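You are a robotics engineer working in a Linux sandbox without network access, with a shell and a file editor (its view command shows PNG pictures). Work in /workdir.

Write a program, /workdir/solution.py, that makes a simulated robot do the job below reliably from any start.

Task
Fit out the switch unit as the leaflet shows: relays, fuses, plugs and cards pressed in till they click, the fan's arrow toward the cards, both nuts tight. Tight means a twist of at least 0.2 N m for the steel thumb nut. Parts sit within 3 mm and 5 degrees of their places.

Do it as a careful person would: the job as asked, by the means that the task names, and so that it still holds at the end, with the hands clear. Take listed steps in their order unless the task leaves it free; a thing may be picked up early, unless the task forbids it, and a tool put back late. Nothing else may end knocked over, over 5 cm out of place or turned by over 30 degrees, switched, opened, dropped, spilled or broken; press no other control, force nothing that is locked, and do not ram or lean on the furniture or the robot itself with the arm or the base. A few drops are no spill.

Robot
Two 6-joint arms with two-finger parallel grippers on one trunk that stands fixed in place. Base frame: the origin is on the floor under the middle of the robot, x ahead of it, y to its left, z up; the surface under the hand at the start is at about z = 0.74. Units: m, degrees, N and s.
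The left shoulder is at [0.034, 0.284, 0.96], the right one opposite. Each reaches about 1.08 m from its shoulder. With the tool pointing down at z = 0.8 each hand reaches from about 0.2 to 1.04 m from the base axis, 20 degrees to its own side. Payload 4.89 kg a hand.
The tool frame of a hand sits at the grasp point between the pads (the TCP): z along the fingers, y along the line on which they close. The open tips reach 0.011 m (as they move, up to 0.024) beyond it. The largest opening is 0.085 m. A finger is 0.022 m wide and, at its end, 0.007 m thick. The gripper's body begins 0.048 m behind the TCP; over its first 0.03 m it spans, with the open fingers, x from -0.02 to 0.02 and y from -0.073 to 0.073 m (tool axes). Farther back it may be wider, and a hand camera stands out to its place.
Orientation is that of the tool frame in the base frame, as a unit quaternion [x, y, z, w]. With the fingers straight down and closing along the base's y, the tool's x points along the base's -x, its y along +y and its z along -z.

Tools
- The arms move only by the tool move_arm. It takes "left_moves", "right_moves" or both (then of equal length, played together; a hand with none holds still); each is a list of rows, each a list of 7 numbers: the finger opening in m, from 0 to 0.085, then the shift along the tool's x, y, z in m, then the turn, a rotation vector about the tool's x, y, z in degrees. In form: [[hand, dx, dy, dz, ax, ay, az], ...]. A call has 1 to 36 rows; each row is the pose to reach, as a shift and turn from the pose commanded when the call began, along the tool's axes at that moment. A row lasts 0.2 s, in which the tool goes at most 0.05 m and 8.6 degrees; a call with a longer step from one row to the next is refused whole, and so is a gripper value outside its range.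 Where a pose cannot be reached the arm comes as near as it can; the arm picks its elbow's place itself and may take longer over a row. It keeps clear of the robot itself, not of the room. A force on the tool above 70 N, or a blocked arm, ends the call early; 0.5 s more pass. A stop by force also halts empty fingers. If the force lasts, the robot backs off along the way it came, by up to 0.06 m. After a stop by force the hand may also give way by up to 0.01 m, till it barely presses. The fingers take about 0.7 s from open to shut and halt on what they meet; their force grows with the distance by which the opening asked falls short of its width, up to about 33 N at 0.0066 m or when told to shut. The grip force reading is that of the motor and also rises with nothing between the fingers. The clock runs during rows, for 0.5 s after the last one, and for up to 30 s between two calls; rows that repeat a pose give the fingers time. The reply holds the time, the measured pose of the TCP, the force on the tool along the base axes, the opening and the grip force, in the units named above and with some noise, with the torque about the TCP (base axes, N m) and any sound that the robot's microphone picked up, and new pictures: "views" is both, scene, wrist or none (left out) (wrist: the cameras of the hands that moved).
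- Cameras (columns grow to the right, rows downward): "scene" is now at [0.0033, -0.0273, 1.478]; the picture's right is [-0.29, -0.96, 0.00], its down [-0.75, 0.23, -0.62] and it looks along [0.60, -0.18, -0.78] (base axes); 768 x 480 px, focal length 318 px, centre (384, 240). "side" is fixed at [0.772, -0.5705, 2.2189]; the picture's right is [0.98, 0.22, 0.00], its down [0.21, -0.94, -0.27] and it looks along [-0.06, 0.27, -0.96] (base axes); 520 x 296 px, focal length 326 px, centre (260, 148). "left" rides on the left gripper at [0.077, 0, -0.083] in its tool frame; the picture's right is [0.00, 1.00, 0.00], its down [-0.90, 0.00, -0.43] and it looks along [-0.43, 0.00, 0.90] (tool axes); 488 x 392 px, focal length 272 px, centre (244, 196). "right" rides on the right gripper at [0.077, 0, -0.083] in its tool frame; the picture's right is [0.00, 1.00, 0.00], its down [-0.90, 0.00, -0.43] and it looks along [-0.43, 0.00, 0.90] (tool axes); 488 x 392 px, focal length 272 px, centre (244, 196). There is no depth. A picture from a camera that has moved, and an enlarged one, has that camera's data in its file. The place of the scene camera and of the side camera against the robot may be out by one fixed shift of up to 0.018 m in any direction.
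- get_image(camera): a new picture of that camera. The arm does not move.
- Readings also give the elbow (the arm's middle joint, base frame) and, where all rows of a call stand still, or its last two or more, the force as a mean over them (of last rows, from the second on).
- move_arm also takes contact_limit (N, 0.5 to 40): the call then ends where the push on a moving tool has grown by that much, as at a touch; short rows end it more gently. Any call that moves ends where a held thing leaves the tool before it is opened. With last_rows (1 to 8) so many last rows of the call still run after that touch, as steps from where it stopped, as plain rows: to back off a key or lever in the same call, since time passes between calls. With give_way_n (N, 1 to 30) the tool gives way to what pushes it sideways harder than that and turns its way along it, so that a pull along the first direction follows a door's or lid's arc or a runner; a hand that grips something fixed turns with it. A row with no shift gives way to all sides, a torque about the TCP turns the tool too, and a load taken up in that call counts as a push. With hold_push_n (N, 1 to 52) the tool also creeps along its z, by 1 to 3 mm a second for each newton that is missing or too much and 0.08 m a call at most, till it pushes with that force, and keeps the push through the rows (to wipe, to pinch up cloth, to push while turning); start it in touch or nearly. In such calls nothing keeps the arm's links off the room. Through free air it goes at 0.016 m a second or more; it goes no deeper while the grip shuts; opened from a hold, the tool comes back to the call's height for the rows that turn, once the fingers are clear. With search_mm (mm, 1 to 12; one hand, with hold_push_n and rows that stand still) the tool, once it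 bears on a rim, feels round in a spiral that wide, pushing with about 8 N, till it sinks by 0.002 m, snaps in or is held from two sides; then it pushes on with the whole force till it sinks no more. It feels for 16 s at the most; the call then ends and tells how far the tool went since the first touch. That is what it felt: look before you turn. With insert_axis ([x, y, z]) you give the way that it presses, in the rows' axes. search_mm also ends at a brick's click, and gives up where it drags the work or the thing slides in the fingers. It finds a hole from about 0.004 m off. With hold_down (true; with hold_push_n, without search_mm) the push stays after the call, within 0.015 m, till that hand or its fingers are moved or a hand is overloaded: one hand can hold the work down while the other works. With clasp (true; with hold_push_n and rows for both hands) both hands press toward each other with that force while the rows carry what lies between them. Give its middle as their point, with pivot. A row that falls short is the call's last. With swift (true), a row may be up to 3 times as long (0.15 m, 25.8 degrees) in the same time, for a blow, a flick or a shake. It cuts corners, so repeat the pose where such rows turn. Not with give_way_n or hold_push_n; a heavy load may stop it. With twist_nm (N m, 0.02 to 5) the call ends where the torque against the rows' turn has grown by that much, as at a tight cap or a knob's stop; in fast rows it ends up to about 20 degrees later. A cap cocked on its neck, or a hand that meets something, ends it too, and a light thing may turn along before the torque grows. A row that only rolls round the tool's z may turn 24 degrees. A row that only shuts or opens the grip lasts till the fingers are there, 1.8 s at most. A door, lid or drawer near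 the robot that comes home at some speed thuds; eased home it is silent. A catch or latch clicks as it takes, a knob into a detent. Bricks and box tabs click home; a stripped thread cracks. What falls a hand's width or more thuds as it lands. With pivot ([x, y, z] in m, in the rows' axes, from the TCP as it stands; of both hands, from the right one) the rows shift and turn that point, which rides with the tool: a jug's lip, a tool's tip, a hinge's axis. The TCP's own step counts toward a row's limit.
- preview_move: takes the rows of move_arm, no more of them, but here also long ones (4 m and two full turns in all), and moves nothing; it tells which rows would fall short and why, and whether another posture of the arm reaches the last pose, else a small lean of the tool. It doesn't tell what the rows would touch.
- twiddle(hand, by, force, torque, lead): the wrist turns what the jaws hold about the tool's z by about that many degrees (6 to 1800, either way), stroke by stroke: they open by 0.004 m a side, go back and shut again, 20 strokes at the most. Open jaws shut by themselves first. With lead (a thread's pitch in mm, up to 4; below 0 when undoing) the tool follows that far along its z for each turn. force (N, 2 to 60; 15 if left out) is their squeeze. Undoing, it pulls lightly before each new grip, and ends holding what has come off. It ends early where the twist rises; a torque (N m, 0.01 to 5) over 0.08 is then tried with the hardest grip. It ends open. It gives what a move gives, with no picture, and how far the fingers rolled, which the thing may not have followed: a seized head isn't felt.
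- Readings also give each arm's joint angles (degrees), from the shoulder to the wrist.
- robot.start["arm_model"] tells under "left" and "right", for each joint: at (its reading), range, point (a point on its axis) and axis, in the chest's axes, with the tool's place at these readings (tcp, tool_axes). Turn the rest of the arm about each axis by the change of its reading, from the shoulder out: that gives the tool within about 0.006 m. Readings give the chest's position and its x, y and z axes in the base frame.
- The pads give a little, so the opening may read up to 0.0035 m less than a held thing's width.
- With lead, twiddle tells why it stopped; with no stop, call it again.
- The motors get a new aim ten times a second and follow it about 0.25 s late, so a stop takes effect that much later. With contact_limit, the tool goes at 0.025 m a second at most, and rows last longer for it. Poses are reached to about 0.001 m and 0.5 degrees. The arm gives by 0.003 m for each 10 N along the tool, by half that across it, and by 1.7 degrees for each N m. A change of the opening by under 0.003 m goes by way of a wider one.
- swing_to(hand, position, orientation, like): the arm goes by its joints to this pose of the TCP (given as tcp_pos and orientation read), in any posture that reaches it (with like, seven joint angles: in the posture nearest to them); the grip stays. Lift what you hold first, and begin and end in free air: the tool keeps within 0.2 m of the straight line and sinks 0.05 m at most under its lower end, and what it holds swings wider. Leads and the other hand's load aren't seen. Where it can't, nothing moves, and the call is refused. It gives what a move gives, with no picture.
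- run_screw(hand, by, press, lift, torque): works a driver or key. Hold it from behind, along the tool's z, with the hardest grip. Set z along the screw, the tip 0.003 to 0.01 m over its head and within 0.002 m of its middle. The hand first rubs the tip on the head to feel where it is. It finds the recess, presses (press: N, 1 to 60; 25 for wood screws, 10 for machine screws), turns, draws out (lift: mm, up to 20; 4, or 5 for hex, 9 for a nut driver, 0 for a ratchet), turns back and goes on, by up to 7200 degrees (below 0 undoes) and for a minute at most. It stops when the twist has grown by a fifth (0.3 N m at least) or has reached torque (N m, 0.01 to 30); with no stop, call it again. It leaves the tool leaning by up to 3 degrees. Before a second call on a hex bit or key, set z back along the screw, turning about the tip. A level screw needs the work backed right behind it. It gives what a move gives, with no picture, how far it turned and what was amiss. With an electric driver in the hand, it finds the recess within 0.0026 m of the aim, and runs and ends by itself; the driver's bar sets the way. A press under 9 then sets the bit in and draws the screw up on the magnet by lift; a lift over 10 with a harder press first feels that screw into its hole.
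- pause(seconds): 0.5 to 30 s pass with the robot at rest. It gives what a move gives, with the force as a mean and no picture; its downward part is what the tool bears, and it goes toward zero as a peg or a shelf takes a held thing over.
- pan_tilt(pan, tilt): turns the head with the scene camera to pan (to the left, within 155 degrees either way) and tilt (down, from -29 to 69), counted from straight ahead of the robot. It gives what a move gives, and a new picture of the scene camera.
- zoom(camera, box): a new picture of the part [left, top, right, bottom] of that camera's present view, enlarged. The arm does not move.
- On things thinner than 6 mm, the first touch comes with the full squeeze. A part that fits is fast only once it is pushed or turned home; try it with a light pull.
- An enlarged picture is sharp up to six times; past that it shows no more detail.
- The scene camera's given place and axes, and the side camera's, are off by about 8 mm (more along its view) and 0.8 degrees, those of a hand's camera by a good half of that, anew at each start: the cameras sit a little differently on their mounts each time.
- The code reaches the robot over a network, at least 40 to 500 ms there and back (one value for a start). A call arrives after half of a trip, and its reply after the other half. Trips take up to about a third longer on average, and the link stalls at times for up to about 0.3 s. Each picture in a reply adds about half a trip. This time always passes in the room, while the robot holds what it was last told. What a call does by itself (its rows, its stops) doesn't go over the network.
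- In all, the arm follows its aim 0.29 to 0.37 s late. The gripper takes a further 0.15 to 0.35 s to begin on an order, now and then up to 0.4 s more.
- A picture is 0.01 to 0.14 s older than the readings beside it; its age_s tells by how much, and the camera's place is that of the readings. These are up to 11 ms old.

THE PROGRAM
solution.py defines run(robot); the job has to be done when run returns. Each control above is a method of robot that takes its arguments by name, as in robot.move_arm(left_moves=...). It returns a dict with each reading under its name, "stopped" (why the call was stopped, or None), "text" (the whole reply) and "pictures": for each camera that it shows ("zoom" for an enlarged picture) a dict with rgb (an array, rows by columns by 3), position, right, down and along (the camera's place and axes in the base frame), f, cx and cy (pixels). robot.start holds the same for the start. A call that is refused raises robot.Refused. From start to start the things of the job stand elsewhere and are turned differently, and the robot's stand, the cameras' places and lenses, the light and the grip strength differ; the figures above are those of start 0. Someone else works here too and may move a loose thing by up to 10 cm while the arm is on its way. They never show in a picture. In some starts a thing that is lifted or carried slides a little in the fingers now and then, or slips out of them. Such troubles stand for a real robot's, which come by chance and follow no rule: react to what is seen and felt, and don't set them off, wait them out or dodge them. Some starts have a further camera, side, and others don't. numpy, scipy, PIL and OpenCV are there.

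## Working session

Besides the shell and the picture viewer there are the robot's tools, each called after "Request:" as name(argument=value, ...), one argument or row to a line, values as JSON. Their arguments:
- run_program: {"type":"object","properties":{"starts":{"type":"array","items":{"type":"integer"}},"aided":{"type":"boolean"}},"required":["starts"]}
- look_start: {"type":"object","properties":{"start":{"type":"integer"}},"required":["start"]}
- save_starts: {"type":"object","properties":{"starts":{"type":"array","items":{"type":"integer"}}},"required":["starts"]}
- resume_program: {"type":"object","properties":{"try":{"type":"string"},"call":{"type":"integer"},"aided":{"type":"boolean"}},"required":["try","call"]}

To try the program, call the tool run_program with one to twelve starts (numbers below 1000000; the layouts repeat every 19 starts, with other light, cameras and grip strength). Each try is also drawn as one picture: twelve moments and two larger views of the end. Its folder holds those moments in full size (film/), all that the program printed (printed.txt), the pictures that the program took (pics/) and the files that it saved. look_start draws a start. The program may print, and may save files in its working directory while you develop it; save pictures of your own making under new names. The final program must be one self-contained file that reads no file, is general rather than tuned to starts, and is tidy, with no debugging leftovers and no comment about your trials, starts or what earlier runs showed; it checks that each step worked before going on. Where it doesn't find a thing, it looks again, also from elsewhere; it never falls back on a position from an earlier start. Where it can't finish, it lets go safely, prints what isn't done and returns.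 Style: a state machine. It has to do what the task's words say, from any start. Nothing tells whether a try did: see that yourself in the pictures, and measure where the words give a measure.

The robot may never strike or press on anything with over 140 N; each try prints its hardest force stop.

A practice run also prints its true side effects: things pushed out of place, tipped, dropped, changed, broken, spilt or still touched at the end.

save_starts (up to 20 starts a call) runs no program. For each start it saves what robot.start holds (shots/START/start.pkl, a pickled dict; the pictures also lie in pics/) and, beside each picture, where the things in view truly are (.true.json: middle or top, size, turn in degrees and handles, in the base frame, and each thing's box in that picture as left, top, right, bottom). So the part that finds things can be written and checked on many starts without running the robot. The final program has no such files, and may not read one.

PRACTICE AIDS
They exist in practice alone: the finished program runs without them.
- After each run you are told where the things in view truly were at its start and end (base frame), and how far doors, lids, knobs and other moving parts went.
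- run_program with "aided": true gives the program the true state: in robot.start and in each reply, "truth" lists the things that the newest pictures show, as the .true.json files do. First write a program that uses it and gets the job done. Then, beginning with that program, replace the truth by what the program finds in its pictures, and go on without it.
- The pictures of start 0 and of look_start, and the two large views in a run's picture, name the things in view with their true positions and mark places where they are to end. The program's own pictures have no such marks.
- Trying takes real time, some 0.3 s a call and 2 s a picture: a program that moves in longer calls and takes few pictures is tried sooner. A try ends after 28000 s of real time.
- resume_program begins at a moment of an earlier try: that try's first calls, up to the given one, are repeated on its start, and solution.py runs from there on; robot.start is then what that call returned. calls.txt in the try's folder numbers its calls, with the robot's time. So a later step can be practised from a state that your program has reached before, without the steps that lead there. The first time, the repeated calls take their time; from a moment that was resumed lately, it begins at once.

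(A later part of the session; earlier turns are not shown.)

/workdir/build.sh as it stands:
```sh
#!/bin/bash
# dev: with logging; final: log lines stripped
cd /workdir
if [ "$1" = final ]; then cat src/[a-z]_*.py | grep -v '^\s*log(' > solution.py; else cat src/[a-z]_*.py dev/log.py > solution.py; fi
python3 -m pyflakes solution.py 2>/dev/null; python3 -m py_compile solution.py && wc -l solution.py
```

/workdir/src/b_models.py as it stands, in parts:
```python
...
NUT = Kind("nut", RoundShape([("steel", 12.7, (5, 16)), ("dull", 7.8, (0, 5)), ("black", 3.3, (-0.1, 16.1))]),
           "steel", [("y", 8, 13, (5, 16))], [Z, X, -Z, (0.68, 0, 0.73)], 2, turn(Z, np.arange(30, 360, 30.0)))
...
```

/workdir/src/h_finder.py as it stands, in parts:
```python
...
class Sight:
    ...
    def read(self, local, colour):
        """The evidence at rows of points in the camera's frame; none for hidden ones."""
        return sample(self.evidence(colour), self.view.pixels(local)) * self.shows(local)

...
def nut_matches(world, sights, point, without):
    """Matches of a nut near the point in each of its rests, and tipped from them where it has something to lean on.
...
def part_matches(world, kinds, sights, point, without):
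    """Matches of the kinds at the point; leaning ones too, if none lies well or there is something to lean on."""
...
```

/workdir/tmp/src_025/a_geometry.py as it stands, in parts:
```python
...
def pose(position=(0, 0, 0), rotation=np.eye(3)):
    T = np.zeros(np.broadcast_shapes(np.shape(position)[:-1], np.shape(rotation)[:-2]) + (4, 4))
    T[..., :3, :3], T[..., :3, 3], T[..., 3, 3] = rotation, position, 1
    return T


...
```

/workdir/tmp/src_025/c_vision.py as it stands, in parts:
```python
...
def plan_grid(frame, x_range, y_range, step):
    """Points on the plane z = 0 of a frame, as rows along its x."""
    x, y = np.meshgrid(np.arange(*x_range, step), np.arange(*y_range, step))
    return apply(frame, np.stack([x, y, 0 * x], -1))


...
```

```bash
cd /workdir; awk 'length>130{print FILENAME": "FNR": "length}' src/*.py; cat tmp/n4.py; ls runs | tail -40 | tr '\n' ' '; diff -r tmp/src_025 src | head -150
```

```text
src/h_finder.py: 292: 134
src/j_planner.py: 248: 135
__name__='x'
exec(open('/workdir/tmp/n1.py').read())
for run,W,views,truth in surveys(sys.argv[1:]):
    t=time.process_time()
    leads=discover(W,views); t1=time.process_time()
    bad=[]
    for p in W.pieces:
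        if p.missing: bad.append('MISS '+p.kind.name); continue
        if p.kind is NUT: continue
        ts=[t for t in truth if all(w in t['name'] for w in p.kind.name.split())]
        if ts:
            d=min(length(p.middle-t['centre']) for t in ts)
            if d>0.006: bad.append(f'{p.kind.name} {d*1000:.0f}mm m{p.merit:.2f}')
    for p in W.parts:
        if p.loose and p.kind in CARDS and (p.pose[2,2]<0.99 or W.rack.missing or length((p.middle-W.rack.middle)[:2])>0.08): bad.append('ODD '+p.kind.name)
    print(run[:3],run[9:],' '.join(f"{p.merit:.2f}" for p in W.parts if p.kind in PLUGS),bad,[ps[0].kind.colour for ps,q in leads if any(p.missing for p in ps)],round(t1-t),flush=True)
018_start65 018_start67 018_start68 018_start69 018_start70 018_start71 018_start74 018_start75 019_start2 019_start3 019_start4 019_start6 020_start2 020_start3 020_start4 020_start6 021_start10 021_start11 021_start13 021_start7 021_start8 021_start9 022_start10 022_start11 022_start13 022_start7 022_start8 022_start9 023_start1 023_start13 023_start7 023_start8 024_start2 024_start3 024_start4 024_start6 025_start21 025_start27 025_start29 025_start40 diff -r tmp/src_025/b_models.py src/b_models.py
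86c86
<     return Kind(colour + " relay", shape, colour, faces, [Z, X, -X, Y, -Y], 3, guises=HALF_TURN)
---
>     return Kind(colour + " relay", shape, colour, faces, [Z, X, -X, Y, -Y, (0, -0.16, -1)], 3, guises=HALF_TURN)
diff -r tmp/src_025/h_finder.py src/h_finder.py
5,6c5,6
< LOOKALIKES = {"green": ("board",), "black": ("dull", "grey", "white", "board"),
<               "grey": ("dull", "black", "white", "board", "green"), "white": ("dull", "grey")}
---
> LOOKALIKES = {"black": ("dull", "grey", "white", "board"), "grey": ("dull", "black", "white", "board", "green"),
>               "white": ("dull", "grey")}
11c11
< FLAT, FREE = np.array([1, 1, 0, 0, 0, 1]), np.ones(6)
---
> FLAT, UPRIGHT, FREE = np.array([(1, 1, 0, 0, 0, 1), (1, 1, 1, 0, 0, 1), (1, 1, 1, 1, 1, 1)])
42c42,44
<                 like = np.maximum(self.view.mask(colour), self.view.mask("board") if colour == "green" else 0)
---
>                 like = self.view.mask(colour)
>                 if colour == "green":
>                     like = np.maximum(like, self.view.mask("board") * (1 - self.spread(self.colours == "board", 3)))
165,166c167,168
< def lying_matches(kind, sights, point, level):
<     """Matches of a kind that rests on the bench and is seen at the point."""
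---
> def lying_matches(kind, sights, point, level, raised=False):
>     """Matches of a kind that is seen at the point and rests on the bench or, if raised, on top of something."""
168a171,173
>     if raised:
>         poses = pose(point - apply(poses, kind.heart)) @ poses
>         return climb(kind, sights, poses, kind.shape.radius / 5, UPRIGHT, level)
177,179c182
<     turns = ANY_WAY_UP[kind.off_rest(ANY_WAY_UP) < 50]
<     matches = climb(kind, sights, pose(point) @ turns @ pose(-kind.heart), kind.shape.radius / 5, FREE, level)
<     return [match for match in matches if kind.off_rest(match.pose) < 55]
---
>     return climb(kind, sights, pose(point) @ ANY_WAY_UP @ pose(-kind.heart), kind.shape.radius / 5, FREE, level)
230a234,242
> def end_for_end(match, level):
>     """A fuse's match with the body where it is and the blades at its other end."""
>     kind, T = match.kind, match.pose
>     if is_flat(kind, T, level) and abs(T[2, 2]) < 0.5:
>         heart = apply(T, kind.heart)
>         return match._replace(pose=pose(heart) @ turn(Z, 180) @ pose(-heart) @ T)
>     return match._replace(pose=T @ pose(kind.heart) @ turn(Y, 180) @ pose(-kind.heart))
> 
> 
242,243c254,257
<     rivals = [sharpen(match, views, world, without) for match in matches[:4] if match.area > max(0.8 * matches[0].area, 0)]
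<     best = max(rivals, key=lambda match: match.area * (match.quality + 0.3), default=Match())
---
>     close = all(view.enlarged for view in views)
>     rivals = [sharpen(match, views, world, without) for match in matches[:8 if close else 4]
>               if match.area > max((0.7 if close else 0.8) * matches[0].area, 0)]
>     best = max(rivals, key=lambda match: match.area * (match.quality + (0.1 if close else 0.3)), default=Match())
245a260,261
>     if close and best.kind in FUSES:
>         best = max(best, sharpen(end_for_end(best, world.level), views, world, without), key=lambda match: match.quality)
259,260c275,278
<             if obstacles.nearest(point) < kind.shape.radius + 0.005 or flat.purity < 0.6:
<                 for match in leaning_matches(kind, sights, point, world.level):
---
>             near = obstacles.nearest(point) < kind.shape.radius + 0.005
>             if near or flat.purity < 0.6:
>                 raised = lying_matches(kind, sights, point, world.level, True) if near else []
>                 for match in raised + leaning_matches(kind, sights, point, world.level):
```

```bash
cd /workdir; export OMP_NUM_THREADS=1 OPENBLAS_NUM_THREADS=1; sed -n 283,300p src/h_finder.py; sed -n 240,252p src/j_planner.py; ./build.sh; timeout 200 python3 tmp/n4.py 018
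```

```text
def identify(world, colour, point, views, without=None):
    """The kind and pose that best explain a patch of colour."""
    kinds = list(dict.fromkeys(p.kind for p in world.pieces if p.kind.colour == colour and p.place is None))
    views = best_views(views, point, 0.7 * min(kind.shape.radius for kind in kinds), world.things(without))
    enlarged = [view for view in views if view.enlarged]
    sights = [Sight(view, world, without) for view in (enlarged if len(enlarged) > 1 else views)]
    if not sights:
        return Match()
    matches = list(nut_matches(world, sights, point, without)) if NUT in kinds else part_matches(world, kinds, sights, point, without)
    best = sharpest(matches, sights, world, without)
    log(colour, point, best, matches, len(views))
    return best


def merit(match):
    """Above zero for a match that can be believed, about 0.5 for a clear one."""
    return match.purity * match.quality if match.purity > 0.35 and match.quality > 0.28 else 0.0
    def dragging(self, piece):
        """The hand, its pose with the shut fingertips on top of a piece, and the way to drag it toward the open."""
        shape, things = piece.kind.shape, Obstacles(self.world.things(piece))
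        ways = np.multiply.outer((0.015, 0.03, 0.045, 0.06), turn(Z, np.arange(0, 360, 15.0))[:, :3, 0])
        slid = pose(ways.reshape(-1, 3) + 2 * MM * Z) @ piece.pose
        blocked = np.maximum.accumulate(things.clearance(shape, slid, MM).reshape(ways.shape[:2]) < -2 * MM)
        gains = things.nearest(piece.middle + ways).clip(0, 0.07) - 0.05 * blocked - ~self.world.on_bench(piece.middle + ways)
        eye = piece.middle + 9 * Z
        rays = plan_grid(pose(piece.middle), *[(-0.4 * shape.radius, 0.5 * shape.radius)] * 2, 0.4 * shape.radius).reshape(-1, 3) - eye
        depths = first_hits(eye, rays, [(shape, piece.pose)])[0]
        tops = eye + rays[depths < 2] * depths[depths < 2, None]
        tools = (pose(tops)[:, None] @ LOOKS @ shift(z=-tip_reach(0))).reshape(-1, 4, 4)
        heights = np.repeat(tops[:, 2], len(LOOKS))
2557 solution.py
018 58 0.29 0.30 0.24 ['MISS nut'] ['steel', 'steel'] 51
018 62 0.35 0.29 0.26 [] [] 36
018 65 0.46 0.40 0.21 ['MISS nut'] ['steel', 'steel'] 48
018 67 0.33 0.36 0.32 ['ODD purple card'] [] 30
018 68 0.34 0.38 0.27 [] [] 28
```

```bash
cd /workdir; export OMP_NUM_THREADS=1 OPENBLAS_NUM_THREADS=1; python3 - <<'E'
import re
p='src/h_finder.py'; s=open(p).read()
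s=s.replace("""    matches = list(nut_matches(world, sights, point, without)) if NUT in kinds else part_matches(world, kinds, sights, point, without)
""","""    if NUT in kinds:
        matches = list(nut_matches(world, sights, point, without))
    else:
        matches = part_matches(world, kinds, sights, point, without)
""")
open(p,'w').write(s)
p='src/j_planner.py'; s=open(p).read()
s=s.replace("""        rays = plan_grid(pose(piece.middle), *[(-0.4 * shape.radius, 0.5 * shape.radius)] * 2, 0.4 * shape.radius).reshape(-1, 3) - eye
""","""        span = (-0.4 * shape.radius, 0.5 * shape.radius)
        rays = plan_grid(pose(piece.middle), span, span, 0.4 * shape.radius).reshape(-1, 3) - eye
""")
open(p,'w').write(s)
E
cat tmp/n1.py | head -40; sed -n 160,300p src/h_finder.py
```

```text
exec(open('/workdir/tmp/recs.py').read())
import time
def surveys(which):
    for run in sorted(os.listdir('/workdir/runs')):
        if run[:3] not in which: continue
        if run[:3] in ('011','012'):
            if not os.path.exists(f'/workdir/runs/{run}/cal.pkl'): continue
            L,C,views=survey_of(run); yield run,world_of(L,C),views,truth_of(L)
        else:
            R=Run(run); st=[e[2] for e in R.logs if e[2].get('state')=='select'][0]
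            idx=[i for i in R.pics(4,st['n']) if R.calls[i][0]=='get_image' and R.calls[i][1]['camera']!='scene' and R.calls[i+1][0]!='get_image']
            W=R.world(0,st)
            for p in W.pieces: p.pose=None; p.merit=0
            yield run,W,[R.view(i) for i in idx],truth_of(R.calls[:st['n']+1])
if __name__=='__main__':
  out={}
  for run,W,views,truth in surveys(sys.argv[1:]):
    t=time.process_time()
    grid=plan_grid(W.bench@shift(z=0.016),BENCH_X,BENCH_Y,0.002).astype(np.float32)
    ring=turn(Z,np.arange(0,360,22.5)); S=[]
    for v in views:
        loc=apply(inverse(v.pose).astype(np.float32),grid); u=v.pixels(loc)
        ok=v.inside(u,12)&(loc[...,2]<0.42)&(grid[...,0]>-9); 
        if ok.sum()==0: continue
        ok[ok]=v.unhidden(grid[ok],W.things())
        if ok.sum()==0: continue
        R_=v.pose[:3,:3]; f=v.edge_field(1.0); s=np.full((2,)+ok.shape,np.nan,np.float32)
        for j,r in enumerate((12.7,3.3)):
            P=loc[ok][:,None]+(ring[:,:3,0]*r*MM@R_).astype(np.float32); T=(ring[:,:3,1]@R_).astype(np.float32)
            s[j][ok]=np.concatenate([v.alignment(f,P[i:i+30000],T).mean(1) for i in range(0,len(P),30000)])
        S.append(s)
    S=np.array(S); n=np.isfinite(S[:,0]).sum(0); m=np.nansum(S,0)/(n+0.5); sc=m[0]+0.5*m[1]; res=[]
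    for k in range(4):
        i=np.unravel_index(sc.argmax(),sc.shape); b=apply(inverse(W.bench),grid[i])*1000
        res.append(f'({b[0]:.0f},{b[1]:.0f}) n{n[i]} {m[0][i]:.2f}/{m[1][i]:.2f}'); sc[length(grid-grid[i])<0.02]=-1
    print(run[:3],run[9:],' '.join(res),round(time.process_time()-t,1),flush=True)
    net, total = weigh(poses)
    if kind is not NUT:
        swollen = poses @ pose(shape.middle, np.eye(3) * 1.5) @ pose(-shape.middle)
        net -= (weigh(swollen)[0] * 1.5 ** 2 - net).clip(0)
    return [Match(kind, T, area, area / (whole + 300)) for T, area, whole in zip(poses, net, total)]


def lying_matches(kind, sights, point, level, raised=False):
    """Matches of a kind that is seen at the point and rests on the bench or, if raised, on top of something."""
    eye = sights[0].view.pose[:3, 3]
    poses = (turn(Z, np.arange(0, 360, 15.0))[:, None] @ kind.rests).reshape(-1, 4, 4)
    if raised:
        poses = pose(point - apply(poses, kind.heart)) @ poses
        return climb(kind, sights, poses, kind.shape.radius / 5, UPRIGHT, level)
    middles = apply(poses, kind.heart) + Z * level
    seen = eye + (point - eye) * ((middles[:, 2] - eye[2]) / (point[2] - eye[2]))[:, None]
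    poses = np.concatenate([pose((at - middles) * (1, 1, 0) + Z * level) @ poses for at in (seen, point)])
    return climb(kind, sights, poses, kind.shape.radius / 5, FLAT, level - MM)


def leaning_matches(kind, sights, point, level):
    """Matches of a kind that is at the point, propped up in any way."""
    return climb(kind, sights, pose(point) @ ANY_WAY_UP @ pose(-kind.heart), kind.shape.radius / 5, FREE, level)


def nut_places(world, middle, x_range, y_range, step, without=None):
    """A grid of points round a middle, each at the height at which the bench or the things on it would bear a nut."""
    grid = plan_grid(pose(middle * (1, 1, 0) + Z * world.level, world.unit[:3, :3]), x_range, y_range, step)
    eye = middle + 50 * Z
    depths = first_hits(eye, grid.reshape(-1, 3) - eye, world.things(without))[0].clip(0, 1).reshape(grid.shape[:2])
    grid[..., 2] += cv2.dilate((1 - depths) * (eye[2] - world.level), np.ones((2 * int(5 * MM / step) + 1,) * 2))
    return grid[world.on_bench(grid)]


def nut_spots(world, views):
    """The places where a standing nut would fit the edges best, the clearest first."""
    points = nut_places(world, world.unit[:3, 3], BENCH_X, BENCH_Y, 2.5 * MM)
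    net, total = np.zeros((2, len(points)))
    for view in views:
        sight = Sight(view, world)
        near = np.flatnonzero(view.inside(view.project(points)) & (length(points - view.pose[:3, 3]) < 0.42))
        for some in np.array_split(near, len(near) // 5000 + 1) if len(near) else ():
            net[some], total[some] = sight.weigh(NUT, pose(points[some])) + (net[some], total[some])
    purity, found = net / (total + 300), []
    while purity.max() > 0.2 and len(found) < 4:
        found.append(points[purity.argmax()] + NUT.heart)
        purity[length((points - found[-1])[:, :2]) < 0.015] = 0
    return found


def nut_matches(world, sights, point, without):
    """Matches of a nut near the point in each of its rests, and tipped from them where it has something to lean on.

    What a match would gain just as well a little to one side, as along a straight edge, doesn't count.
    """
    places = pose(nut_places(world, point, (-0.012, 0.013), (-0.012, 0.013), 1.5 * MM, without))[:, None]
    obstacles, aside = Obstacles(world.things(without)), pose(turn(Z, np.arange(0, 360, 4.0))[:, :3, 0] * 0.018)
    for rest in NUT.rests if len(places) else ():
        poses = (places @ turn(Z, np.arange(0, 360, 15.0) if abs(rest[2, 2]) < 0.99 else 0) @ rest).reshape(-1, 4, 4)
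        matches = climb(NUT, sights, poses, 1.5 * MM, FLAT, world.level - MM)
        if len(sights) > 1 and obstacles.nearest(point) < 0.018:
            tipped = climb(NUT, sights, np.array([match.pose for match in matches]), 5 * MM, FREE, world.level)
            matches += [match._replace(area=match.area / 1.25) for match in tipped]
        best = max(matches, key=lambda match: match.area)
        share = 1 - max(sum(sight.weigh(NUT, aside @ best.pose)[0] for sight in sights).max(), 0) / max(best.area, 1)
        if obstacles.nearest(apply(best.pose, NUT.shape.middle)) > 5 * MM:
            yield best._replace(area=best.area * max(share, 0), purity=best.purity * max(share, 0))


def is_flat(kind, T, level):
    """Does the part rest on the bench in one of its usual ways?"""
    return kind.off_rest(T) < 1 and np.abs(kind.rests[:, 2, 3] + level - T[2, 3]).min() < 0.5 * MM


def end_for_end(match, level):
    """A fuse's match with the body where it is and the blades at its other end."""
    kind, T = match.kind, match.pose
    if is_flat(kind, T, level) and abs(T[2, 2]) < 0.5:
        heart = apply(T, kind.heart)
        return match._replace(pose=pose(heart) @ turn(Z, 180) @ pose(-heart) @ T)
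    return match._replace(pose=T @ pose(kind.heart) @ turn(Y, 180) @ pose(-kind.heart))


def sharpen(match, views, world, without=None):
    """The match with its pose refined on the edges."""
    reach = max(3 * MM, match.kind.shape.radius / 12)
    slack = (reach / MM,) * 2 + ((0.01, 0.01, 0.01, 6) if is_flat(match.kind, match.pose, world.level) else (3, 6, 6, 6))
    T, quality = fit_pose(match.kind.shape, views, match.pose, slack, (reach, reach / 2, 1.2 * MM), world.things(without))
    return match._replace(pose=T, quality=quality)


def sharpest(matches, sights, world, without=None):
    """Of the matches that explain about as much as the best, the one whose edges fit, with its marks in place."""
    matches, views = sorted(matches, key=lambda match: -match.area), [sight.view for sight in sights]
    close = all(view.enlarged for view in views)
    rivals = [sharpen(match, views, world, without) for match in matches[:8 if close else 4]
              if match.area > max((0.7 if close else 0.8) * matches[0].area, 0)]
    best = max(rivals, key=lambda match: match.area * (match.quality + (0.1 if close else 0.3)), default=Match())
    if best.kind is None:
        return best
    if close and best.kind in FUSES:
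        best = max(best, sharpen(end_for_end(best, world.level), views, world, without), key=lambda match: match.quality)
    guises = best.pose @ best.kind.guises
    truest = sum(sight.weigh(best.kind, guises)[0] for sight in sights).argmax()
    return sharpen(best._replace(pose=guises[truest]), views, world, without) if truest else best


def part_matches(world, kinds, sights, point, without):
    """Matches of the kinds at the point; leaning ones too, if none lies well or there is something to lean on."""
    matches = sorted((match for kind in kinds for match in lying_matches(kind, sights, point, world.level)),
                     key=lambda match: -match.area)
    obstacles, flat = Obstacles(world.things(without)), matches[0]
    ways = unit_vector(np.array([sight.view.pose[:3, 3] - point for sight in sights]))
    if angle_of((ways @ ways.T).min()) > 15:
        for kind in list(dict.fromkeys(match.kind for match in matches if match.kind.faces))[:2]:
            near = obstacles.nearest(point) < kind.shape.radius + 0.005
            if near or flat.purity < 0.6:
                raised = lying_matches(kind, sights, point, world.level, True) if near else []
                for match in raised + leaning_matches(kind, sights, point, world.level):
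                    propped = obstacles.clearance(kind.shape, match.pose[None], 0.01)[0] < 3 * MM
                    matches.append(match._replace(area=match.area / (1.1 if propped else 1.6)))
    return matches


def identify(world, colour, point, views, without=None):
    """The kind and pose that best explain a patch of colour."""
    kinds = list(dict.fromkeys(p.kind for p in world.pieces if p.kind.colour == colour and p.place is None))
    views = best_views(views, point, 0.7 * min(kind.shape.radius for kind in kinds), world.things(without))
    enlarged = [view for view in views if view.enlarged]
    sights = [Sight(view, world, without) for view in (enlarged if len(enlarged) > 1 else views)]
    if not sights:
        return Match()
    if NUT in kinds:
        matches = list(nut_matches(world, sights, point, without))
    else:
        matches = part_matches(world, kinds, sights, point, without)
    best = sharpest(matches, sights, world, without)
    log(colour, point, best, matches, len(views))
    return best
```

```bash
cd /workdir; cat dev/log.py; ./build.sh; df -h /workdir | tail -1; du -sh runs
```

```text
import pickle as _pk, time as _tm, resource as _rs, traceback as _tb
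_job_run = run
_D = {'n': 0, 'truth': [], 'job': None, 'last': {}}
_LOG = open('log.txt', 'w', buffering=1); _REC = open('rec.pks', 'wb')
def _pack(r):
    r = dict(r); r['pictures'] = {c: {**p, 'rgb': cv2.imencode('.png', np.asarray(p['rgb']))[1]} for c, p in r.get('pictures', {}).items()}
    return r
def _dump(*e): _pk.dump(e, _REC); _REC.flush()
class _Rec:
    def __init__(s, robot):
        s._r = robot; s.start = robot.start; s.Refused = robot.Refused; _dump('start', {}, _pack(robot.start))
    def __getattr__(s, name):
        def f(**k):
            r = getattr(s._r, name)(**k); _D['n'] += 1; _dump(name, k, _pack(r))
            if r.get('truth'): _D['truth'] = r['truth']
            if 'left_tcp_pos' in r:
                _D['last'] = r
                notes = [f"{a}: {str(b)[:110]}" for a, b in r.items() if 'reach' in a or a == 'heard' or a == 'stops so far' and b != _D.get('stops')]
                _D['stops'] = r.get('stops so far')
                if r.get('stopped') and not any(w in r['stopped'] for w in ('as much as was asked', 'sank and bears')): notes.append(r['stopped'][:130])
                if notes: _say('  !', name, '; '.join(notes))
            return r
        return f
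def _say(*a): print(f"[{_D['n']}]", *a, file=_LOG)
def _mm(v): return np.array2string(np.asarray(v) * 1000, precision=1, suppress_small=True, floatmode='fixed').replace('  ', ' ')
def _six(T, c=np.zeros(3)): return _mm(apply(T, c) - c) + np.array2string(rotation_vector(T), precision=1, suppress_small=True, floatmode='fixed').replace('  ', ' ')
def _err(kind, T, R=np.eye(3)):
    if T is None or not _D['truth'] or kind is NUT: return ''
    c = apply(T, kind.shape.middle); t = min(_D['truth'], key=lambda t: length(c - t['centre']))
    if length(c - t['centre']) > 0.02: return 'E?'
    return f"E{_mm(R.T @ (c - t['centre']))} tilt {angle_of(T[2, 2]):.0f}/{t['tilt']} yaw {heading(T):.0f}/{t['yaw']:.0f}"
def _world(job):
    W = job.world
    return dict(unit=W.unit, leaflet=W.leaflet, poses=[p.pose for p in W.pieces], placed=[p.place and p.place.name for p in W.pieces],
                cal={a.name: (a.camera_error, a.gains) for a in job.rig.arms})
def log(tag, *a):
    try: _log(tag, *a)
    except Exception: _say('log failed', tag, _tb.format_exc()[-300:])
def _log(tag, *a):
    job, last = _D['job'], _D['last']
    if tag == 'state':
        job = _D['job'] = a[0]; name = a[1].__name__
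        if name in ('inspect', 'search', 'tighten', 'recover', 'review', 'finish', 'survey', 'press', 'drag'):
            _say(name.upper(), job.place and job.place.name, job.piece and job.piece.kind.name, f"t={job.rig.reading['time_s']} cpu={_tm.process_time():.0f} mem={_rs.getrusage(0).ru_maxrss // 1000}")
        if job.world: _dump('log', 'state', dict(n=_D['n'], state=name, piece=job.piece and job.world.pieces.index(job.piece), place=job.place and job.place.name, **_world(job)))
    elif tag == 'setback': _say('SETBACK', a[0])
    elif tag == 'surveyed': _say('unit', _mm(job.world.unit[:3, 3]), f'{heading(job.world.unit):.2f}', 'missing', [p.kind.name for p in job.world.pieces if p.missing])
    elif tag == 'inspect':
        p, m = a
        _say('  seen', m.kind and f"{m.kind.name} p{m.purity:.2f} q{m.quality:.2f} off {m.kind.off_rest(m.pose):.0f} at {_mm(apply(inverse(job.world.bench), apply(m.pose, m.kind.heart)))} {_err(m.kind, m.pose)}")
    elif tag == 'plan':
        p = job.plan
        _say('  plan', p.piece.kind.name, p.arm and f"{p.cost:.1f} {p.arm.name} lean {lean(p.tool):.0f} w {p.width * 1000:.0f}+{(p.opening - p.width) * 1000:.0f} skew {gap_between(p.tool @ p.held, p.piece.pose)[1]:.0f} {'' if p.rest is None else 'REGRIP'}")
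    elif tag == 'hover':
        p, T, q, pur = a; c = p.kind.shape.middle
        _say(f'  hover q{q:.2f} p{pur:.2f} d{_mm(apply(T, c) - apply(p.pose, c))}')
    elif tag == 'gripped': _say(f"  gripped w {a[0].arm.width * 1000:.1f} F{a[0].arm.read('force')} held-plan {_mm((a[0].held - a[0].plan.held)[:3, 3])}")
    elif tag == 'held': _D['slid'] = a[1] is not a[0][0]; _D['sameq'] = a[0][1]
    elif tag == 'measure':
        h, held, q = a; tool = h.arm.pose; c = apply(h.held, h.kind.shape.middle)
        _say(f"  measure {f'SLID (same q{_D['sameq']:.2f}) ' if _D.get('slid') else ''}q{q:.2f} {_six(held @ inverse(h.held), c)} now {_err(h.kind, tool @ held, tool[:3, :3])}")
        _dump('log', 'measure', dict(n=_D['n'], piece=job.world.pieces.index(h.piece), held=h.held, width=h.plan.width, **_world(job)))
    elif tag in ('lined up', 'lowered', 'pushed', 'relaxed', 'searched', 'pressed', 'spun', 'pulled', 'pecked'):
        h, seat = a; _say(f"  {tag} {_six(inverse(seat) @ h.pose)} F{h.arm.read('force')} w {h.arm.width * 1000:.1f} t={last['time_s']}")
    elif tag == 'twiddled': _say('  twiddled', _mm(apply(inverse(job.world.unit), a[0].pose[:3, 3])), a[1].get('fingers rolled'), f"t={last['time_s']}")
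    elif tag in ('touched', 'tip pressed'): _say(f"  {tag} {_mm((a[0].pose - a[1])[:3, 3])} F{a[0].read('force')}")
    elif tag == 'standing':
        p, off, T, q, views = a
        _say(f"  standing n{len(views)} {_mm(off)} a{gap_between(T, p.pose)[1]:.1f} q{q:.2f} {_err(p.kind, p.pose)}")
    elif tag == '  shown':
        if a[2] < 0.3: _say(tag, *a)
    elif isinstance(a[0], np.ndarray) and len(a) == 4:
        m = a[1]
        if job.place is not None and job.views is None: _say('    found', tag, _mm(apply(inverse(job.world.bench), a[0])), m.kind and f"{m.kind.name} p{m.purity:.2f} q{m.quality:.2f}")
    else: _say(tag, *a)
def run(robot):
    try: _job_run(_Rec(robot))
    except Exception: _say(_tb.format_exc()); raise
    finally: _say('END', f"t={_D['last'].get('time_s')} cpu={_tm.process_time():.0f} mem={_rs.getrusage(0).ru_maxrss // 1000}")
2561 solution.py
/dev/vda        252G   12G   70G  14% /
9.4G	runs
```

Request:
run_program(
  starts=[100,101,102,103,104,105,106,107,108,109],
  aided=false,
)

```text
start 100: the program ran to its end; ended at 2039 s after 727 calls; force stops 0; side effects: none; picture: runs/026_start100/film.png
truly, at the start (base frame, m): black fan cassette middle [0.533, -0.298, 0.77], turned -18.0 degrees; grey air filter middle [0.716, -0.336, 0.774], turned -84.0 degrees; blue retaining bar middle [0.593, -0.29, 0.745], turned -81.0 degrees; orange relay middle [0.535, 0.354, 0.763], turned 39.0 degrees; blue relay middle [0.478, 0.152, 0.763], turned -109.0 degrees; orange relay middle [0.503, 0.508, 0.763], turned -156.0 degrees; blue relay middle [0.488, 0.209, 0.763], turned -55.0 degrees; orange blade fuse middle [0.504, 0.064, 0.744], turned -131.0 degrees; red blade fuse middle [0.6, 0.265, 0.744], turned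 -20.0 degrees; yellow blade fuse middle [0.465, 0.358, 0.744], turned -45.0 degrees; blue blade fuse middle [0.725, 0.252, 0.744], turned 51.0 degrees; long link plug middle [0.833, 0.497, 0.758], turned -97.0 degrees; short link plug middle [0.487, 0.271, 0.758], turned -174.0 degrees; medium link plug middle [0.859, 0.427, 0.758], turned -10.0 degrees; red plug-in card middle [0.709, -0.263, 0.789], turned -84.0 degrees; white plug-in card middle [0.712, -0.3, 0.789], turned -84.0 degrees
truly, at the end (base frame, m): black fan cassette middle [0.698, -0.046, 0.802], turned -90.0 degrees; grey air filter middle [0.698, -0.096, 0.802], turned 90.0 degrees; blue retaining bar middle [0.727, 0.122, 0.851], turned 90.0 degrees; orange relay middle [0.597, 0.204, 0.798], turned -90.0 degrees; blue relay middle [0.597, 0.166, 0.798], turned -90.0 degrees; orange relay middle [0.597, 0.128, 0.798], turned -90.0 degrees; blue relay middle [0.597, 0.09, 0.799], turned -90.0 degrees; orange blade fuse middle [0.597, 0.053, 0.79], turned 90.0 degrees; red blade fuse middle [0.597, 0.028, 0.79], turned 90.0 degrees; yellow blade fuse middle [0.597, 0.003, 0.79], turned 90.0 degrees; blue blade fuse middle [0.597, -0.022, 0.79], turned -90.0 degrees; long link plug middle [0.597, -0.054, 0.792], turned 90.0 degrees; short link plug middle [0.597, -0.083, 0.792], turned 90.0 degrees; medium link plug middle [0.597, -0.112, 0.793], turned -90.0 degrees; red plug-in card middle [0.698, 0.173, 0.818], turned -90.0 degrees; white plug-in card middle [0.698, 0.139, 0.818], turned -90.0 degrees
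the unit is fitted out

start 101: the program ran to its end; ended at 1890 s after 757 calls; force stops 0; side effects: none; picture: runs/026_start101/film.png
truly, at the start (base frame, m): black fan cassette middle [0.471, -0.273, 0.77], turned 78.0 degrees; grey air filter middle [0.716, -0.354, 0.774], turned -88.0 degrees; blue retaining bar middle [0.589, -0.297, 0.745], turned -93.0 degrees; orange relay middle [0.522, 0.415, 0.763], turned -20.0 degrees; blue relay middle [0.613, 0.508, 0.763], turned 65.0 degrees; orange relay middle [0.47, 0.144, 0.763], turned -132.0 degrees; blue relay middle [0.412, 0.25, 0.763], turned 131.0 degrees; orange blade fuse middle [0.892, 0.404, 0.744], turned 91.0 degrees; red blade fuse middle [0.644, 0.249, 0.749], turned -24.0 degrees; yellow blade fuse middle [0.54, 0.105, 0.744], turned -9.0 degrees; blue blade fuse middle [0.538, 0.175, 0.744], turned -144.0 degrees; long link plug middle [0.894, 0.29, 0.758], turned 140.0 degrees; short link plug middle [0.864, 0.35, 0.758], turned 138.0 degrees; medium link plug middle [0.845, 0.253, 0.758], turned 177.0 degrees; red plug-in card middle [0.713, -0.281, 0.789], turned -88.0 degrees; white plug-in card middle [0.715, -0.318, 0.789], turned -88.0 degrees
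truly, at the end (base frame, m): black fan cassette middle [0.698, -0.046, 0.802], turned -90.0 degrees; grey air filter middle [0.698, -0.096, 0.802], turned 90.0 degrees; blue retaining bar middle [0.725, 0.121, 0.851], turned -90.0 degrees; orange relay middle [0.597, 0.128, 0.798], turned -90.0 degrees; blue relay middle [0.597, 0.09, 0.798], turned -90.0 degrees; orange relay middle [0.597, 0.204, 0.799], turned -90.0 degrees; blue relay middle [0.597, 0.166, 0.798], turned -90.0 degrees; orange blade fuse middle [0.597, 0.053, 0.79], turned 90.0 degrees; red blade fuse middle [0.597, 0.028, 0.79], turned 90.0 degrees; yellow blade fuse middle [0.597, 0.003, 0.79], turned 90.0 degrees; blue blade fuse middle [0.597, -0.022, 0.79], turned 90.0 degrees; long link plug middle [0.597, -0.054, 0.793], turned 90.0 degrees; short link plug middle [0.597, -0.083, 0.792], turned 90.0 degrees; medium link plug middle [0.597, -0.112, 0.792], turned 90.0 degrees; red plug-in card middle [0.698, 0.173, 0.818], turned -90.0 degrees; white plug-in card middle [0.698, 0.139, 0.818], turned -90.0 degrees
fuse F1: the fingers have missed the orange fuse
the unit is fitted out

start 102: the program ran to its end; ended at 1353 s after 635 calls; force stops 0; side effects: none; picture: runs/026_start102/film.png
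truly, at the start (base frame, m): black fan cassette middle [0.461, -0.505, 0.77], turned 57.0 degrees; grey air filter middle [0.698, -0.416, 0.774], turned -101.0 degrees; blue retaining bar middle [0.613, -0.424, 0.745], turned -84.0 degrees; orange relay middle [0.706, 0.408, 0.763], turned -1.0 degrees; blue relay middle [0.364, 0.171, 0.763], turned -80.0 degrees; orange relay middle [0.854, 0.277, 0.763], turned 163.0 degrees; blue relay middle [0.542, -0.048, 0.763], turned 72.0 degrees; orange blade fuse middle [0.449, 0.102, 0.744], turned -51.0 degrees; red blade fuse middle [0.442, 0.277, 0.744], turned 119.0 degrees; yellow blade fuse middle [0.816, 0.1, 0.744], turned -123.0 degrees; blue blade fuse middle [0.477, -0.029, 0.744], turned -102.0 degrees; long link plug middle [0.802, 0.218, 0.758], turned -66.0 degrees; short link plug middle [0.628, 0.145, 0.758], turned -44.0 degrees; medium link plug middle [0.789, 0.268, 0.758], turned 76.0 degrees; red plug-in card middle [0.712, -0.344, 0.789], turned -101.0 degrees; white plug-in card middle [0.705, -0.381, 0.789], turned -101.0 degrees
truly, at the end (base frame, m): black fan cassette middle [0.461, -0.505, 0.77], turned 57.0 degrees; grey air filter middle [0.698, -0.416, 0.774], turned -101.0 degrees; blue retaining bar middle [0.613, -0.424, 0.745], turned -84.0 degrees; orange relay middle [0.597, 0.028, 0.799], turned -90.0 degrees; blue relay middle [0.597, -0.01, 0.799], turned -90.0 degrees; orange relay middle [0.597, 0.104, 0.799], turned -90.0 degrees; blue relay middle [0.597, 0.066, 0.799], turned -90.0 degrees; orange blade fuse middle [0.597, -0.047, 0.79], turned 90.0 degrees; red blade fuse middle [0.597, -0.072, 0.79], turned 90.0 degrees; yellow blade fuse middle [0.597, -0.097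, 0.79], turned 90.0 degrees; blue blade fuse middle [0.597, -0.122, 0.79], turned 90.0 degrees; long link plug middle [0.597, -0.154, 0.792], turned -90.0 degrees; short link plug middle [0.597, -0.183, 0.792], turned -90.0 degrees; medium link plug middle [0.597, -0.212, 0.792], turned -90.0 degrees; red plug-in card middle [0.698, 0.074, 0.818], turned -90.0 degrees; white plug-in card middle [0.698, 0.039, 0.818], turned -90.0 degrees
filter: the filter is out of the fingers' reach
filter: the filter is out of the fingers' reach
filter: the filter is out of the fingers' reach
filter: the filter is out of the fingers' reach
filter: the filter is out of the fingers' reach
filter: the filter is out of the fingers' reach
filter: the filter is out of the fingers' reach
filter: the filter is out of the fingers' reach
filter: the filter is out of the fingers' reach
filter: the filter is out of the fingers' reach
filter: the filter is out of the fingers' reach
not done: filter, fan, bar, left nut, right nut

start 103: the program ran to its end; ended at 1753 s after 792 calls; force stops 0; side effects: none; picture: runs/026_start103/film.png
truly, at the start (base frame, m): black fan cassette middle [0.517, -0.059, 0.77], turned 178.0 degrees; grey air filter middle [0.776, -0.45, 0.774], turned -69.0 degrees; blue retaining bar middle [0.801, -0.515, 0.745], turned -177.0 degrees; orange relay middle [0.664, 0.144, 0.754], turned -92.0 degrees; blue relay middle [0.822, 0.141, 0.763], turned -97.0 degrees; orange relay middle [0.467, 0.068, 0.763], turned 154.0 degrees; blue relay middle [0.948, 0.127, 0.763], turned -113.0 degrees; orange blade fuse middle [0.601, 0.144, 0.744], turned 176.0 degrees; red blade fuse middle [0.46, 0.012, 0.744], turned 35.0 degrees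; yellow blade fuse middle [0.511, 0.411, 0.744], turned -45.0 degrees; blue blade fuse middle [0.596, 0.333, 0.744], turned 176.0 degrees; long link plug middle [0.562, 0.03, 0.758], turned 116.0 degrees; short link plug middle [0.852, 0.392, 0.758], turned 48.0 degrees; medium link plug middle [0.422, 0.189, 0.758], turned -95.0 degrees; red plug-in card middle [0.75, -0.382, 0.789], turned -69.0 degrees; white plug-in card middle [0.763, -0.416, 0.789], turned -69.0 degrees
truly, at the end (base frame, m): black fan cassette middle [0.748, -0.146, 0.802], turned -90.0 degrees; grey air filter middle [0.748, -0.196, 0.802], turned 90.0 degrees; blue retaining bar middle [0.777, 0.023, 0.851], turned -90.0 degrees; orange relay middle [0.647, 0.105, 0.799], turned -90.0 degrees; blue relay middle [0.647, 0.066, 0.798], turned -90.0 degrees; orange relay middle [0.647, 0.028, 0.799], turned -90.0 degrees; blue relay middle [0.647, -0.01, 0.798], turned -90.0 degrees; orange blade fuse middle [0.647, -0.047, 0.79], turned 90.0 degrees; red blade fuse middle [0.647, -0.072, 0.79], turned 90.0 degrees; yellow blade fuse middle [0.647, -0.097, 0.79], turned 90.0 degrees; blue blade fuse middle [0.647, -0.122, 0.79], turned 90.0 degrees; long link plug middle [0.647, -0.154, 0.792], turned 90.0 degrees; short link plug middle [0.647, -0.183, 0.792], turned -90.0 degrees; medium link plug middle [0.647, -0.212, 0.792], turned -90.0 degrees; red plug-in card middle [0.748, 0.073, 0.818], turned -90.0 degrees; white plug-in card middle [0.748, 0.039, 0.819], turned -90.0 degrees
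fan: the fan has slipped out
the unit is fitted out

start 104: the program ran to its end; ended at 1457 s after 696 calls; force stops 0; side effects: none; picture: runs/026_start104/film.png
truly, at the start (base frame, m): black fan cassette middle [0.463, -0.358, 0.77], turned -54.0 degrees; grey air filter middle [0.76, -0.41, 0.774], turned -90.0 degrees; blue retaining bar middle [0.589, -0.44, 0.745], turned -6.0 degrees; orange relay middle [0.873, 0.206, 0.763], turned -22.0 degrees; blue relay middle [0.944, 0.292, 0.763], turned 116.0 degrees; orange relay middle [0.863, 0.428, 0.763], turned -176.0 degrees; blue relay middle [0.594, 0.115, 0.763], turned -99.0 degrees; orange blade fuse middle [0.487, 0.276, 0.744], turned -1.0 degrees; red blade fuse middle [0.449, 0.111, 0.744], turned 64.0 degrees; yellow blade fuse middle [0.876, 0.291, 0.744], turned -161.0 degrees; blue blade fuse middle [0.748, 0.201, 0.744], turned -169.0 degrees; long link plug middle [0.541, 0.07, 0.758], turned 130.0 degrees; short link plug middle [0.556, 0.392, 0.758], turned 55.0 degrees; medium link plug middle [0.579, 0.452, 0.758], turned 155.0 degrees; red plug-in card middle [0.76, -0.337, 0.789], turned -90.0 degrees; white plug-in card middle [0.76, -0.374, 0.789], turned -90.0 degrees
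truly, at the end (base frame, m): black fan cassette middle [0.748, -0.096, 0.802], turned -90.0 degrees; grey air filter middle [0.748, -0.146, 0.802], turned -90.0 degrees; blue retaining bar middle [0.776, 0.072, 0.851], turned 91.0 degrees; orange relay middle [0.647, 0.154, 0.798], turned -90.0 degrees; blue relay middle [0.647, 0.04, 0.798], turned -90.0 degrees; orange relay middle [0.647, 0.078, 0.799], turned -90.0 degrees; blue relay middle [0.647, 0.116, 0.799], turned -90.0 degrees; orange blade fuse middle [0.647, 0.003, 0.79], turned 90.0 degrees; red blade fuse middle [0.647, -0.022, 0.79], turned 90.0 degrees; yellow blade fuse middle [0.647, -0.047, 0.79], turned 90.0 degrees; blue blade fuse middle [0.647, -0.072, 0.79], turned 90.0 degrees; long link plug middle [0.647, -0.104, 0.792], turned -90.0 degrees; short link plug middle [0.647, -0.133, 0.792], turned -90.0 degrees; medium link plug middle [0.647, -0.162, 0.792], turned 90.0 degrees; red plug-in card middle [0.748, 0.123, 0.818], turned -90.0 degrees; white plug-in card middle [0.748, 0.089, 0.818], turned -90.0 degrees
fuse F3: the yellow fuse sits badly in the hand
fuse F4: the fingers have met something
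the unit is fitted out

start 105: the program ran to its end; ended at 1693 s after 714 calls; force stops 0; side effects: none; picture: runs/026_start105/film.png
truly, at the start (base frame, m): black fan cassette middle [0.532, -0.115, 0.77], turned -141.0 degrees; grey air filter middle [0.755, -0.373, 0.774], turned -98.0 degrees; blue retaining bar middle [0.586, -0.427, 0.745], turned 179.0 degrees; orange relay middle [0.677, 0.226, 0.759], turned -89.0 degrees; blue relay middle [0.551, 0.223, 0.763], turned -27.0 degrees; orange relay middle [0.942, 0.346, 0.763], turned -155.0 degrees; blue relay middle [0.865, 0.179, 0.763], turned 113.0 degrees; orange blade fuse middle [0.567, 0.341, 0.744], turned 19.0 degrees; red blade fuse middle [0.85, 0.26, 0.744], turned 131.0 degrees; yellow blade fuse middle [0.815, 0.211, 0.744], turned 23.0 degrees; blue blade fuse middle [0.492, 0.28, 0.744], turned 122.0 degrees; long link plug middle [0.847, 0.377, 0.758], turned 56.0 degrees; short link plug middle [0.546, 0.423, 0.758], turned 37.0 degrees; medium link plug middle [0.555, 0.174, 0.758], turned -104.0 degrees; red plug-in card middle [0.765, -0.301, 0.789], turned -98.0 degrees; white plug-in card middle [0.76, -0.337, 0.789], turned -98.0 degrees
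truly, at the end (base frame, m): black fan cassette middle [0.748, -0.096, 0.802], turned -90.0 degrees; grey air filter middle [0.748, -0.146, 0.802], turned 90.0 degrees; blue retaining bar middle [0.777, 0.071, 0.851], turned -90.0 degrees; orange relay middle [0.647, 0.154, 0.798], turned -90.0 degrees; blue relay middle [0.647, 0.116, 0.799], turned -90.0 degrees; orange relay middle [0.647, 0.078, 0.799], turned -90.0 degrees; blue relay middle [0.647, 0.04, 0.799], turned -90.0 degrees; orange blade fuse middle [0.647, 0.003, 0.79], turned 90.0 degrees; red blade fuse middle [0.647, -0.022, 0.79], turned 90.0 degrees; yellow blade fuse middle [0.647, -0.047, 0.79], turned 90.0 degrees; blue blade fuse middle [0.647, -0.072, 0.79], turned 90.0 degrees; long link plug middle [0.647, -0.104, 0.792], turned -90.0 degrees; short link plug middle [0.647, -0.133, 0.792], turned -90.0 degrees; medium link plug middle [0.647, -0.162, 0.792], turned 90.0 degrees; red plug-in card middle [0.748, 0.123, 0.818], turned -90.0 degrees; white plug-in card middle [0.748, 0.089, 0.818], turned -90.0 degrees
the unit is fitted out

start 106: the program ran to its end; ended at 1894 s after 761 calls; force stops 0; side effects: none; picture: runs/026_start106/film.png
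truly, at the start (base frame, m): black fan cassette middle [0.473, -0.107, 0.77], turned 58.0 degrees; grey air filter middle [0.711, -0.369, 0.774], turned -97.0 degrees; blue retaining bar middle [0.438, -0.427, 0.745], turned -11.0 degrees; orange relay middle [0.849, 0.239, 0.763], turned -143.0 degrees; blue relay middle [0.468, 0.264, 0.763], turned -163.0 degrees; orange relay middle [0.581, 0.448, 0.763], turned -116.0 degrees; blue relay middle [0.446, 0.207, 0.763], turned -56.0 degrees; orange blade fuse middle [0.478, 0.016, 0.744], turned 40.0 degrees; red blade fuse middle [0.669, 0.203, 0.747], turned -149.0 degrees; yellow blade fuse middle [0.843, 0.337, 0.744], turned -112.0 degrees; blue blade fuse middle [0.582, 0.202, 0.744], turned -18.0 degrees; long link plug middle [0.878, 0.155, 0.758], turned 52.0 degrees; short link plug middle [0.418, 0.07, 0.758], turned 10.0 degrees; medium link plug middle [0.451, 0.359, 0.758], turned -166.0 degrees; red plug-in card middle [0.72, -0.296, 0.789], turned -97.0 degrees; white plug-in card middle [0.716, -0.333, 0.789], turned -97.0 degrees
truly, at the end (base frame, m): black fan cassette middle [0.698, -0.096, 0.802], turned -90.0 degrees; grey air filter middle [0.698, -0.146, 0.802], turned 90.0 degrees; blue retaining bar middle [0.726, 0.071, 0.851], turned 90.0 degrees; orange relay middle [0.597, 0.078, 0.799], turned -90.0 degrees; blue relay middle [0.597, 0.04, 0.798], turned -90.0 degrees; orange relay middle [0.597, 0.154, 0.799], turned -90.0 degrees; blue relay middle [0.597, 0.116, 0.799], turned -90.0 degrees; orange blade fuse middle [0.597, 0.003, 0.79], turned 90.0 degrees; red blade fuse middle [0.597, -0.022, 0.79], turned 90.0 degrees; yellow blade fuse middle [0.597, -0.047, 0.79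], turned 90.0 degrees; blue blade fuse middle [0.597, -0.072, 0.79], turned 90.0 degrees; long link plug middle [0.597, -0.104, 0.793], turned 90.0 degrees; short link plug middle [0.597, -0.133, 0.792], turned -90.0 degrees; medium link plug middle [0.597, -0.162, 0.792], turned 90.0 degrees; red plug-in card middle [0.698, 0.123, 0.818], turned -90.0 degrees; white plug-in card middle [0.698, 0.089, 0.818], turned -90.0 degrees
fuse F4: the fingers have missed the blue fuse
filter: the filter sits badly in the hand
bar: the bar has slipped out
the unit is fitted out

start 107: the program ran to its end; ended at 1890 s after 916 calls; force stops 0; side effects: none; picture: runs/026_start107/film.png
truly, at the start (base frame, m): black fan cassette middle [0.652, -0.215, 0.77], turned -15.0 degrees; grey air filter middle [0.724, -0.438, 0.774], turned -86.0 degrees; blue retaining bar middle [0.557, -0.486, 0.745], turned 68.0 degrees; orange relay middle [0.455, 0.38, 0.763], turned 39.0 degrees; blue relay middle [0.466, 0.155, 0.763], turned -158.0 degrees; orange relay middle [0.871, 0.204, 0.763], turned 161.0 degrees; blue relay middle [0.823, 0.19, 0.763], turned 123.0 degrees; orange blade fuse middle [0.5, 0.091, 0.744], turned 171.0 degrees; red blade fuse middle [0.527, 0.301, 0.744], turned -166.0 degrees; yellow blade fuse middle [0.702, 0.205, 0.747], turned -81.0 degrees; blue blade fuse middle [0.61, 0.357, 0.744], turned 106.0 degrees; long link plug middle [0.597, 0.014, 0.758], turned -167.0 degrees; short link plug middle [0.554, 0.098, 0.758], turned 168.0 degrees; medium link plug middle [0.946, 0.345, 0.758], turned -159.0 degrees; red plug-in card middle [0.719, -0.365, 0.789], turned -86.0 degrees; white plug-in card middle [0.721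, -0.401, 0.789], turned -86.0 degrees
truly, at the end (base frame, m): black fan cassette middle [0.748, -0.096, 0.802], turned -90.0 degrees; grey air filter middle [0.748, -0.146, 0.802], turned -90.0 degrees; blue retaining bar middle [0.777, 0.073, 0.851], turned -90.0 degrees; orange relay middle [0.647, 0.078, 0.799], turned -90.0 degrees; blue relay middle [0.647, 0.116, 0.799], turned -90.0 degrees; orange relay middle [0.647, 0.154, 0.799], turned -90.0 degrees; blue relay middle [0.647, 0.04, 0.798], turned -90.0 degrees; orange blade fuse middle [0.647, 0.003, 0.79], turned 90.0 degrees; red blade fuse middle [0.647, -0.022, 0.79], turned 90.0 degrees; yellow blade fuse middle [0.647, -0.047, 0.79], turned 90.0 degrees; blue blade fuse middle [0.647, -0.072, 0.79], turned 90.0 degrees; long link plug middle [0.647, -0.104, 0.793], turned -90.0 degrees; short link plug middle [0.647, -0.133, 0.792], turned -90.0 degrees; medium link plug middle [0.647, -0.162, 0.792], turned 90.0 degrees; red plug-in card middle [0.748, 0.123, 0.818], turned -90.0 degrees; white plug-in card middle [0.748, 0.089, 0.818], turned -90.0 degrees
relay K4: the blue relay has slipped out
left nut: the nut has slipped out
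left nut: the nut won't go in
the unit is fitted out

start 108: the program ran to its end; ended at 1575 s after 791 calls; force stops 0; side effects: none; picture: runs/026_start108/film.png
truly, at the start (base frame, m): black fan cassette middle [0.864, -0.381, 0.77], turned -152.0 degrees; grey air filter middle [0.69, -0.417, 0.774], turned -110.0 degrees; blue retaining bar middle [0.417, -0.249, 0.745], turned 104.0 degrees; orange relay middle [0.867, 0.168, 0.763], turned 40.0 degrees; blue relay middle [0.876, 0.231, 0.763], turned 12.0 degrees; orange relay middle [0.524, 0.29, 0.763], turned -125.0 degrees; blue relay middle [0.899, 0.412, 0.763], turned -6.0 degrees; orange blade fuse middle [0.956, 0.175, 0.744], turned -145.0 degrees; red blade fuse middle [0.601, 0.399, 0.744], turned -83.0 degrees; yellow blade fuse middle [0.823, -0.05, 0.744], turned 179.0 degrees; blue blade fuse middle [0.519, 0.093, 0.744], turned -30.0 degrees; long link plug middle [0.507, 0.403, 0.758], turned 125.0 degrees; short link plug middle [0.591, 0.141, 0.758], turned 37.0 degrees; medium link plug middle [0.682, 0.224, 0.747], turned 135.0 degrees; red plug-in card middle [0.715, -0.348, 0.789], turned -110.0 degrees; white plug-in card middle [0.703, -0.383, 0.789], turned -110.0 degrees
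truly, at the end (base frame, m): black fan cassette middle [0.748, -0.096, 0.802], turned -89.0 degrees; grey air filter middle [0.748, -0.146, 0.802], turned 90.0 degrees; blue retaining bar middle [0.777, 0.072, 0.851], turned -90.0 degrees; orange relay middle [0.647, 0.078, 0.799], turned -90.0 degrees; blue relay middle [0.647, 0.116, 0.799], turned -90.0 degrees; orange relay middle [0.647, 0.154, 0.799], turned -90.0 degrees; blue relay middle [0.647, 0.04, 0.799], turned -90.0 degrees; orange blade fuse middle [0.647, 0.003, 0.79], turned 90.0 degrees; red blade fuse middle [0.647, -0.022, 0.79], turned -90.0 degrees; yellow blade fuse middle [0.647, -0.047, 0.79], turned -90.0 degrees; blue blade fuse middle [0.647, -0.072, 0.79], turned 90.0 degrees; long link plug middle [0.647, -0.104, 0.793], turned 90.0 degrees; short link plug middle [0.647, -0.133, 0.792], turned 90.0 degrees; medium link plug middle [0.647, -0.162, 0.793], turned 90.0 degrees; red plug-in card middle [0.748, 0.123, 0.819], turned -90.0 degrees; white plug-in card middle [0.748, 0.089, 0.818], turned -90.0 degrees
plug X3: the fingers have met something
plug X3: the fingers have missed the medium plug
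the unit is fitted out

start 109: the program ran to its end; ended at 1593 s after 695 calls; force stops 0; side effects: none; picture: runs/026_start109/film.png
truly, at the start (base frame, m): black fan cassette middle [0.63, -0.442, 0.77], turned -171.0 degrees; grey air filter middle [0.764, -0.434, 0.774], turned -87.0 degrees; blue retaining bar middle [0.684, -0.395, 0.745], turned -90.0 degrees; orange relay middle [0.571, 0.155, 0.763], turned 59.0 degrees; blue relay middle [0.839, 0.158, 0.763], turned 53.0 degrees; orange relay middle [0.908, 0.324, 0.763], turned -86.0 degrees; blue relay middle [0.533, 0.332, 0.763], turned 159.0 degrees; orange blade fuse middle [0.878, 0.409, 0.744], turned 130.0 degrees; red blade fuse middle [0.716, 0.414, 0.744], turned -135.0 degrees; yellow blade fuse middle [0.762, 0.154, 0.744], turned 172.0 degrees; blue blade fuse middle [0.528, 0.21, 0.744], turned 98.0 degrees; long link plug middle [0.549, 0.383, 0.758], turned 81.0 degrees; short link plug middle [0.867, 0.273, 0.758], turned 169.0 degrees; medium link plug middle [0.454, 0.148, 0.758], turned 51.0 degrees; red plug-in card middle [0.761, -0.361, 0.789], turned -87.0 degrees; white plug-in card middle [0.762, -0.398, 0.789], turned -87.0 degrees
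truly, at the end (base frame, m): black fan cassette middle [0.748, -0.146, 0.802], turned -90.0 degrees; grey air filter middle [0.748, -0.196, 0.802], turned 90.0 degrees; blue retaining bar middle [0.776, 0.021, 0.851], turned 90.0 degrees; orange relay middle [0.647, 0.104, 0.799], turned -90.0 degrees; blue relay middle [0.647, 0.066, 0.799], turned -90.0 degrees; orange relay middle [0.647, 0.028, 0.799], turned -90.0 degrees; blue relay middle [0.647, -0.01, 0.798], turned -90.0 degrees; orange blade fuse middle [0.647, -0.047, 0.79], turned 90.0 degrees; red blade fuse middle [0.647, -0.072, 0.79], turned 90.0 degrees; yellow blade fuse middle [0.647, -0.097, 0.79], turned 90.0 degrees; blue blade fuse middle [0.647, -0.122, 0.79], turned 90.0 degrees; long link plug middle [0.647, -0.154, 0.792], turned -90.0 degrees; short link plug middle [0.647, -0.183, 0.792], turned 90.0 degrees; medium link plug middle [0.647, -0.212, 0.792], turned 90.0 degrees; red plug-in card middle [0.748, 0.073, 0.819], turned -90.0 degrees; white plug-in card middle [0.748, 0.039, 0.818], turned -90.0 degrees
the unit is fitted out
```

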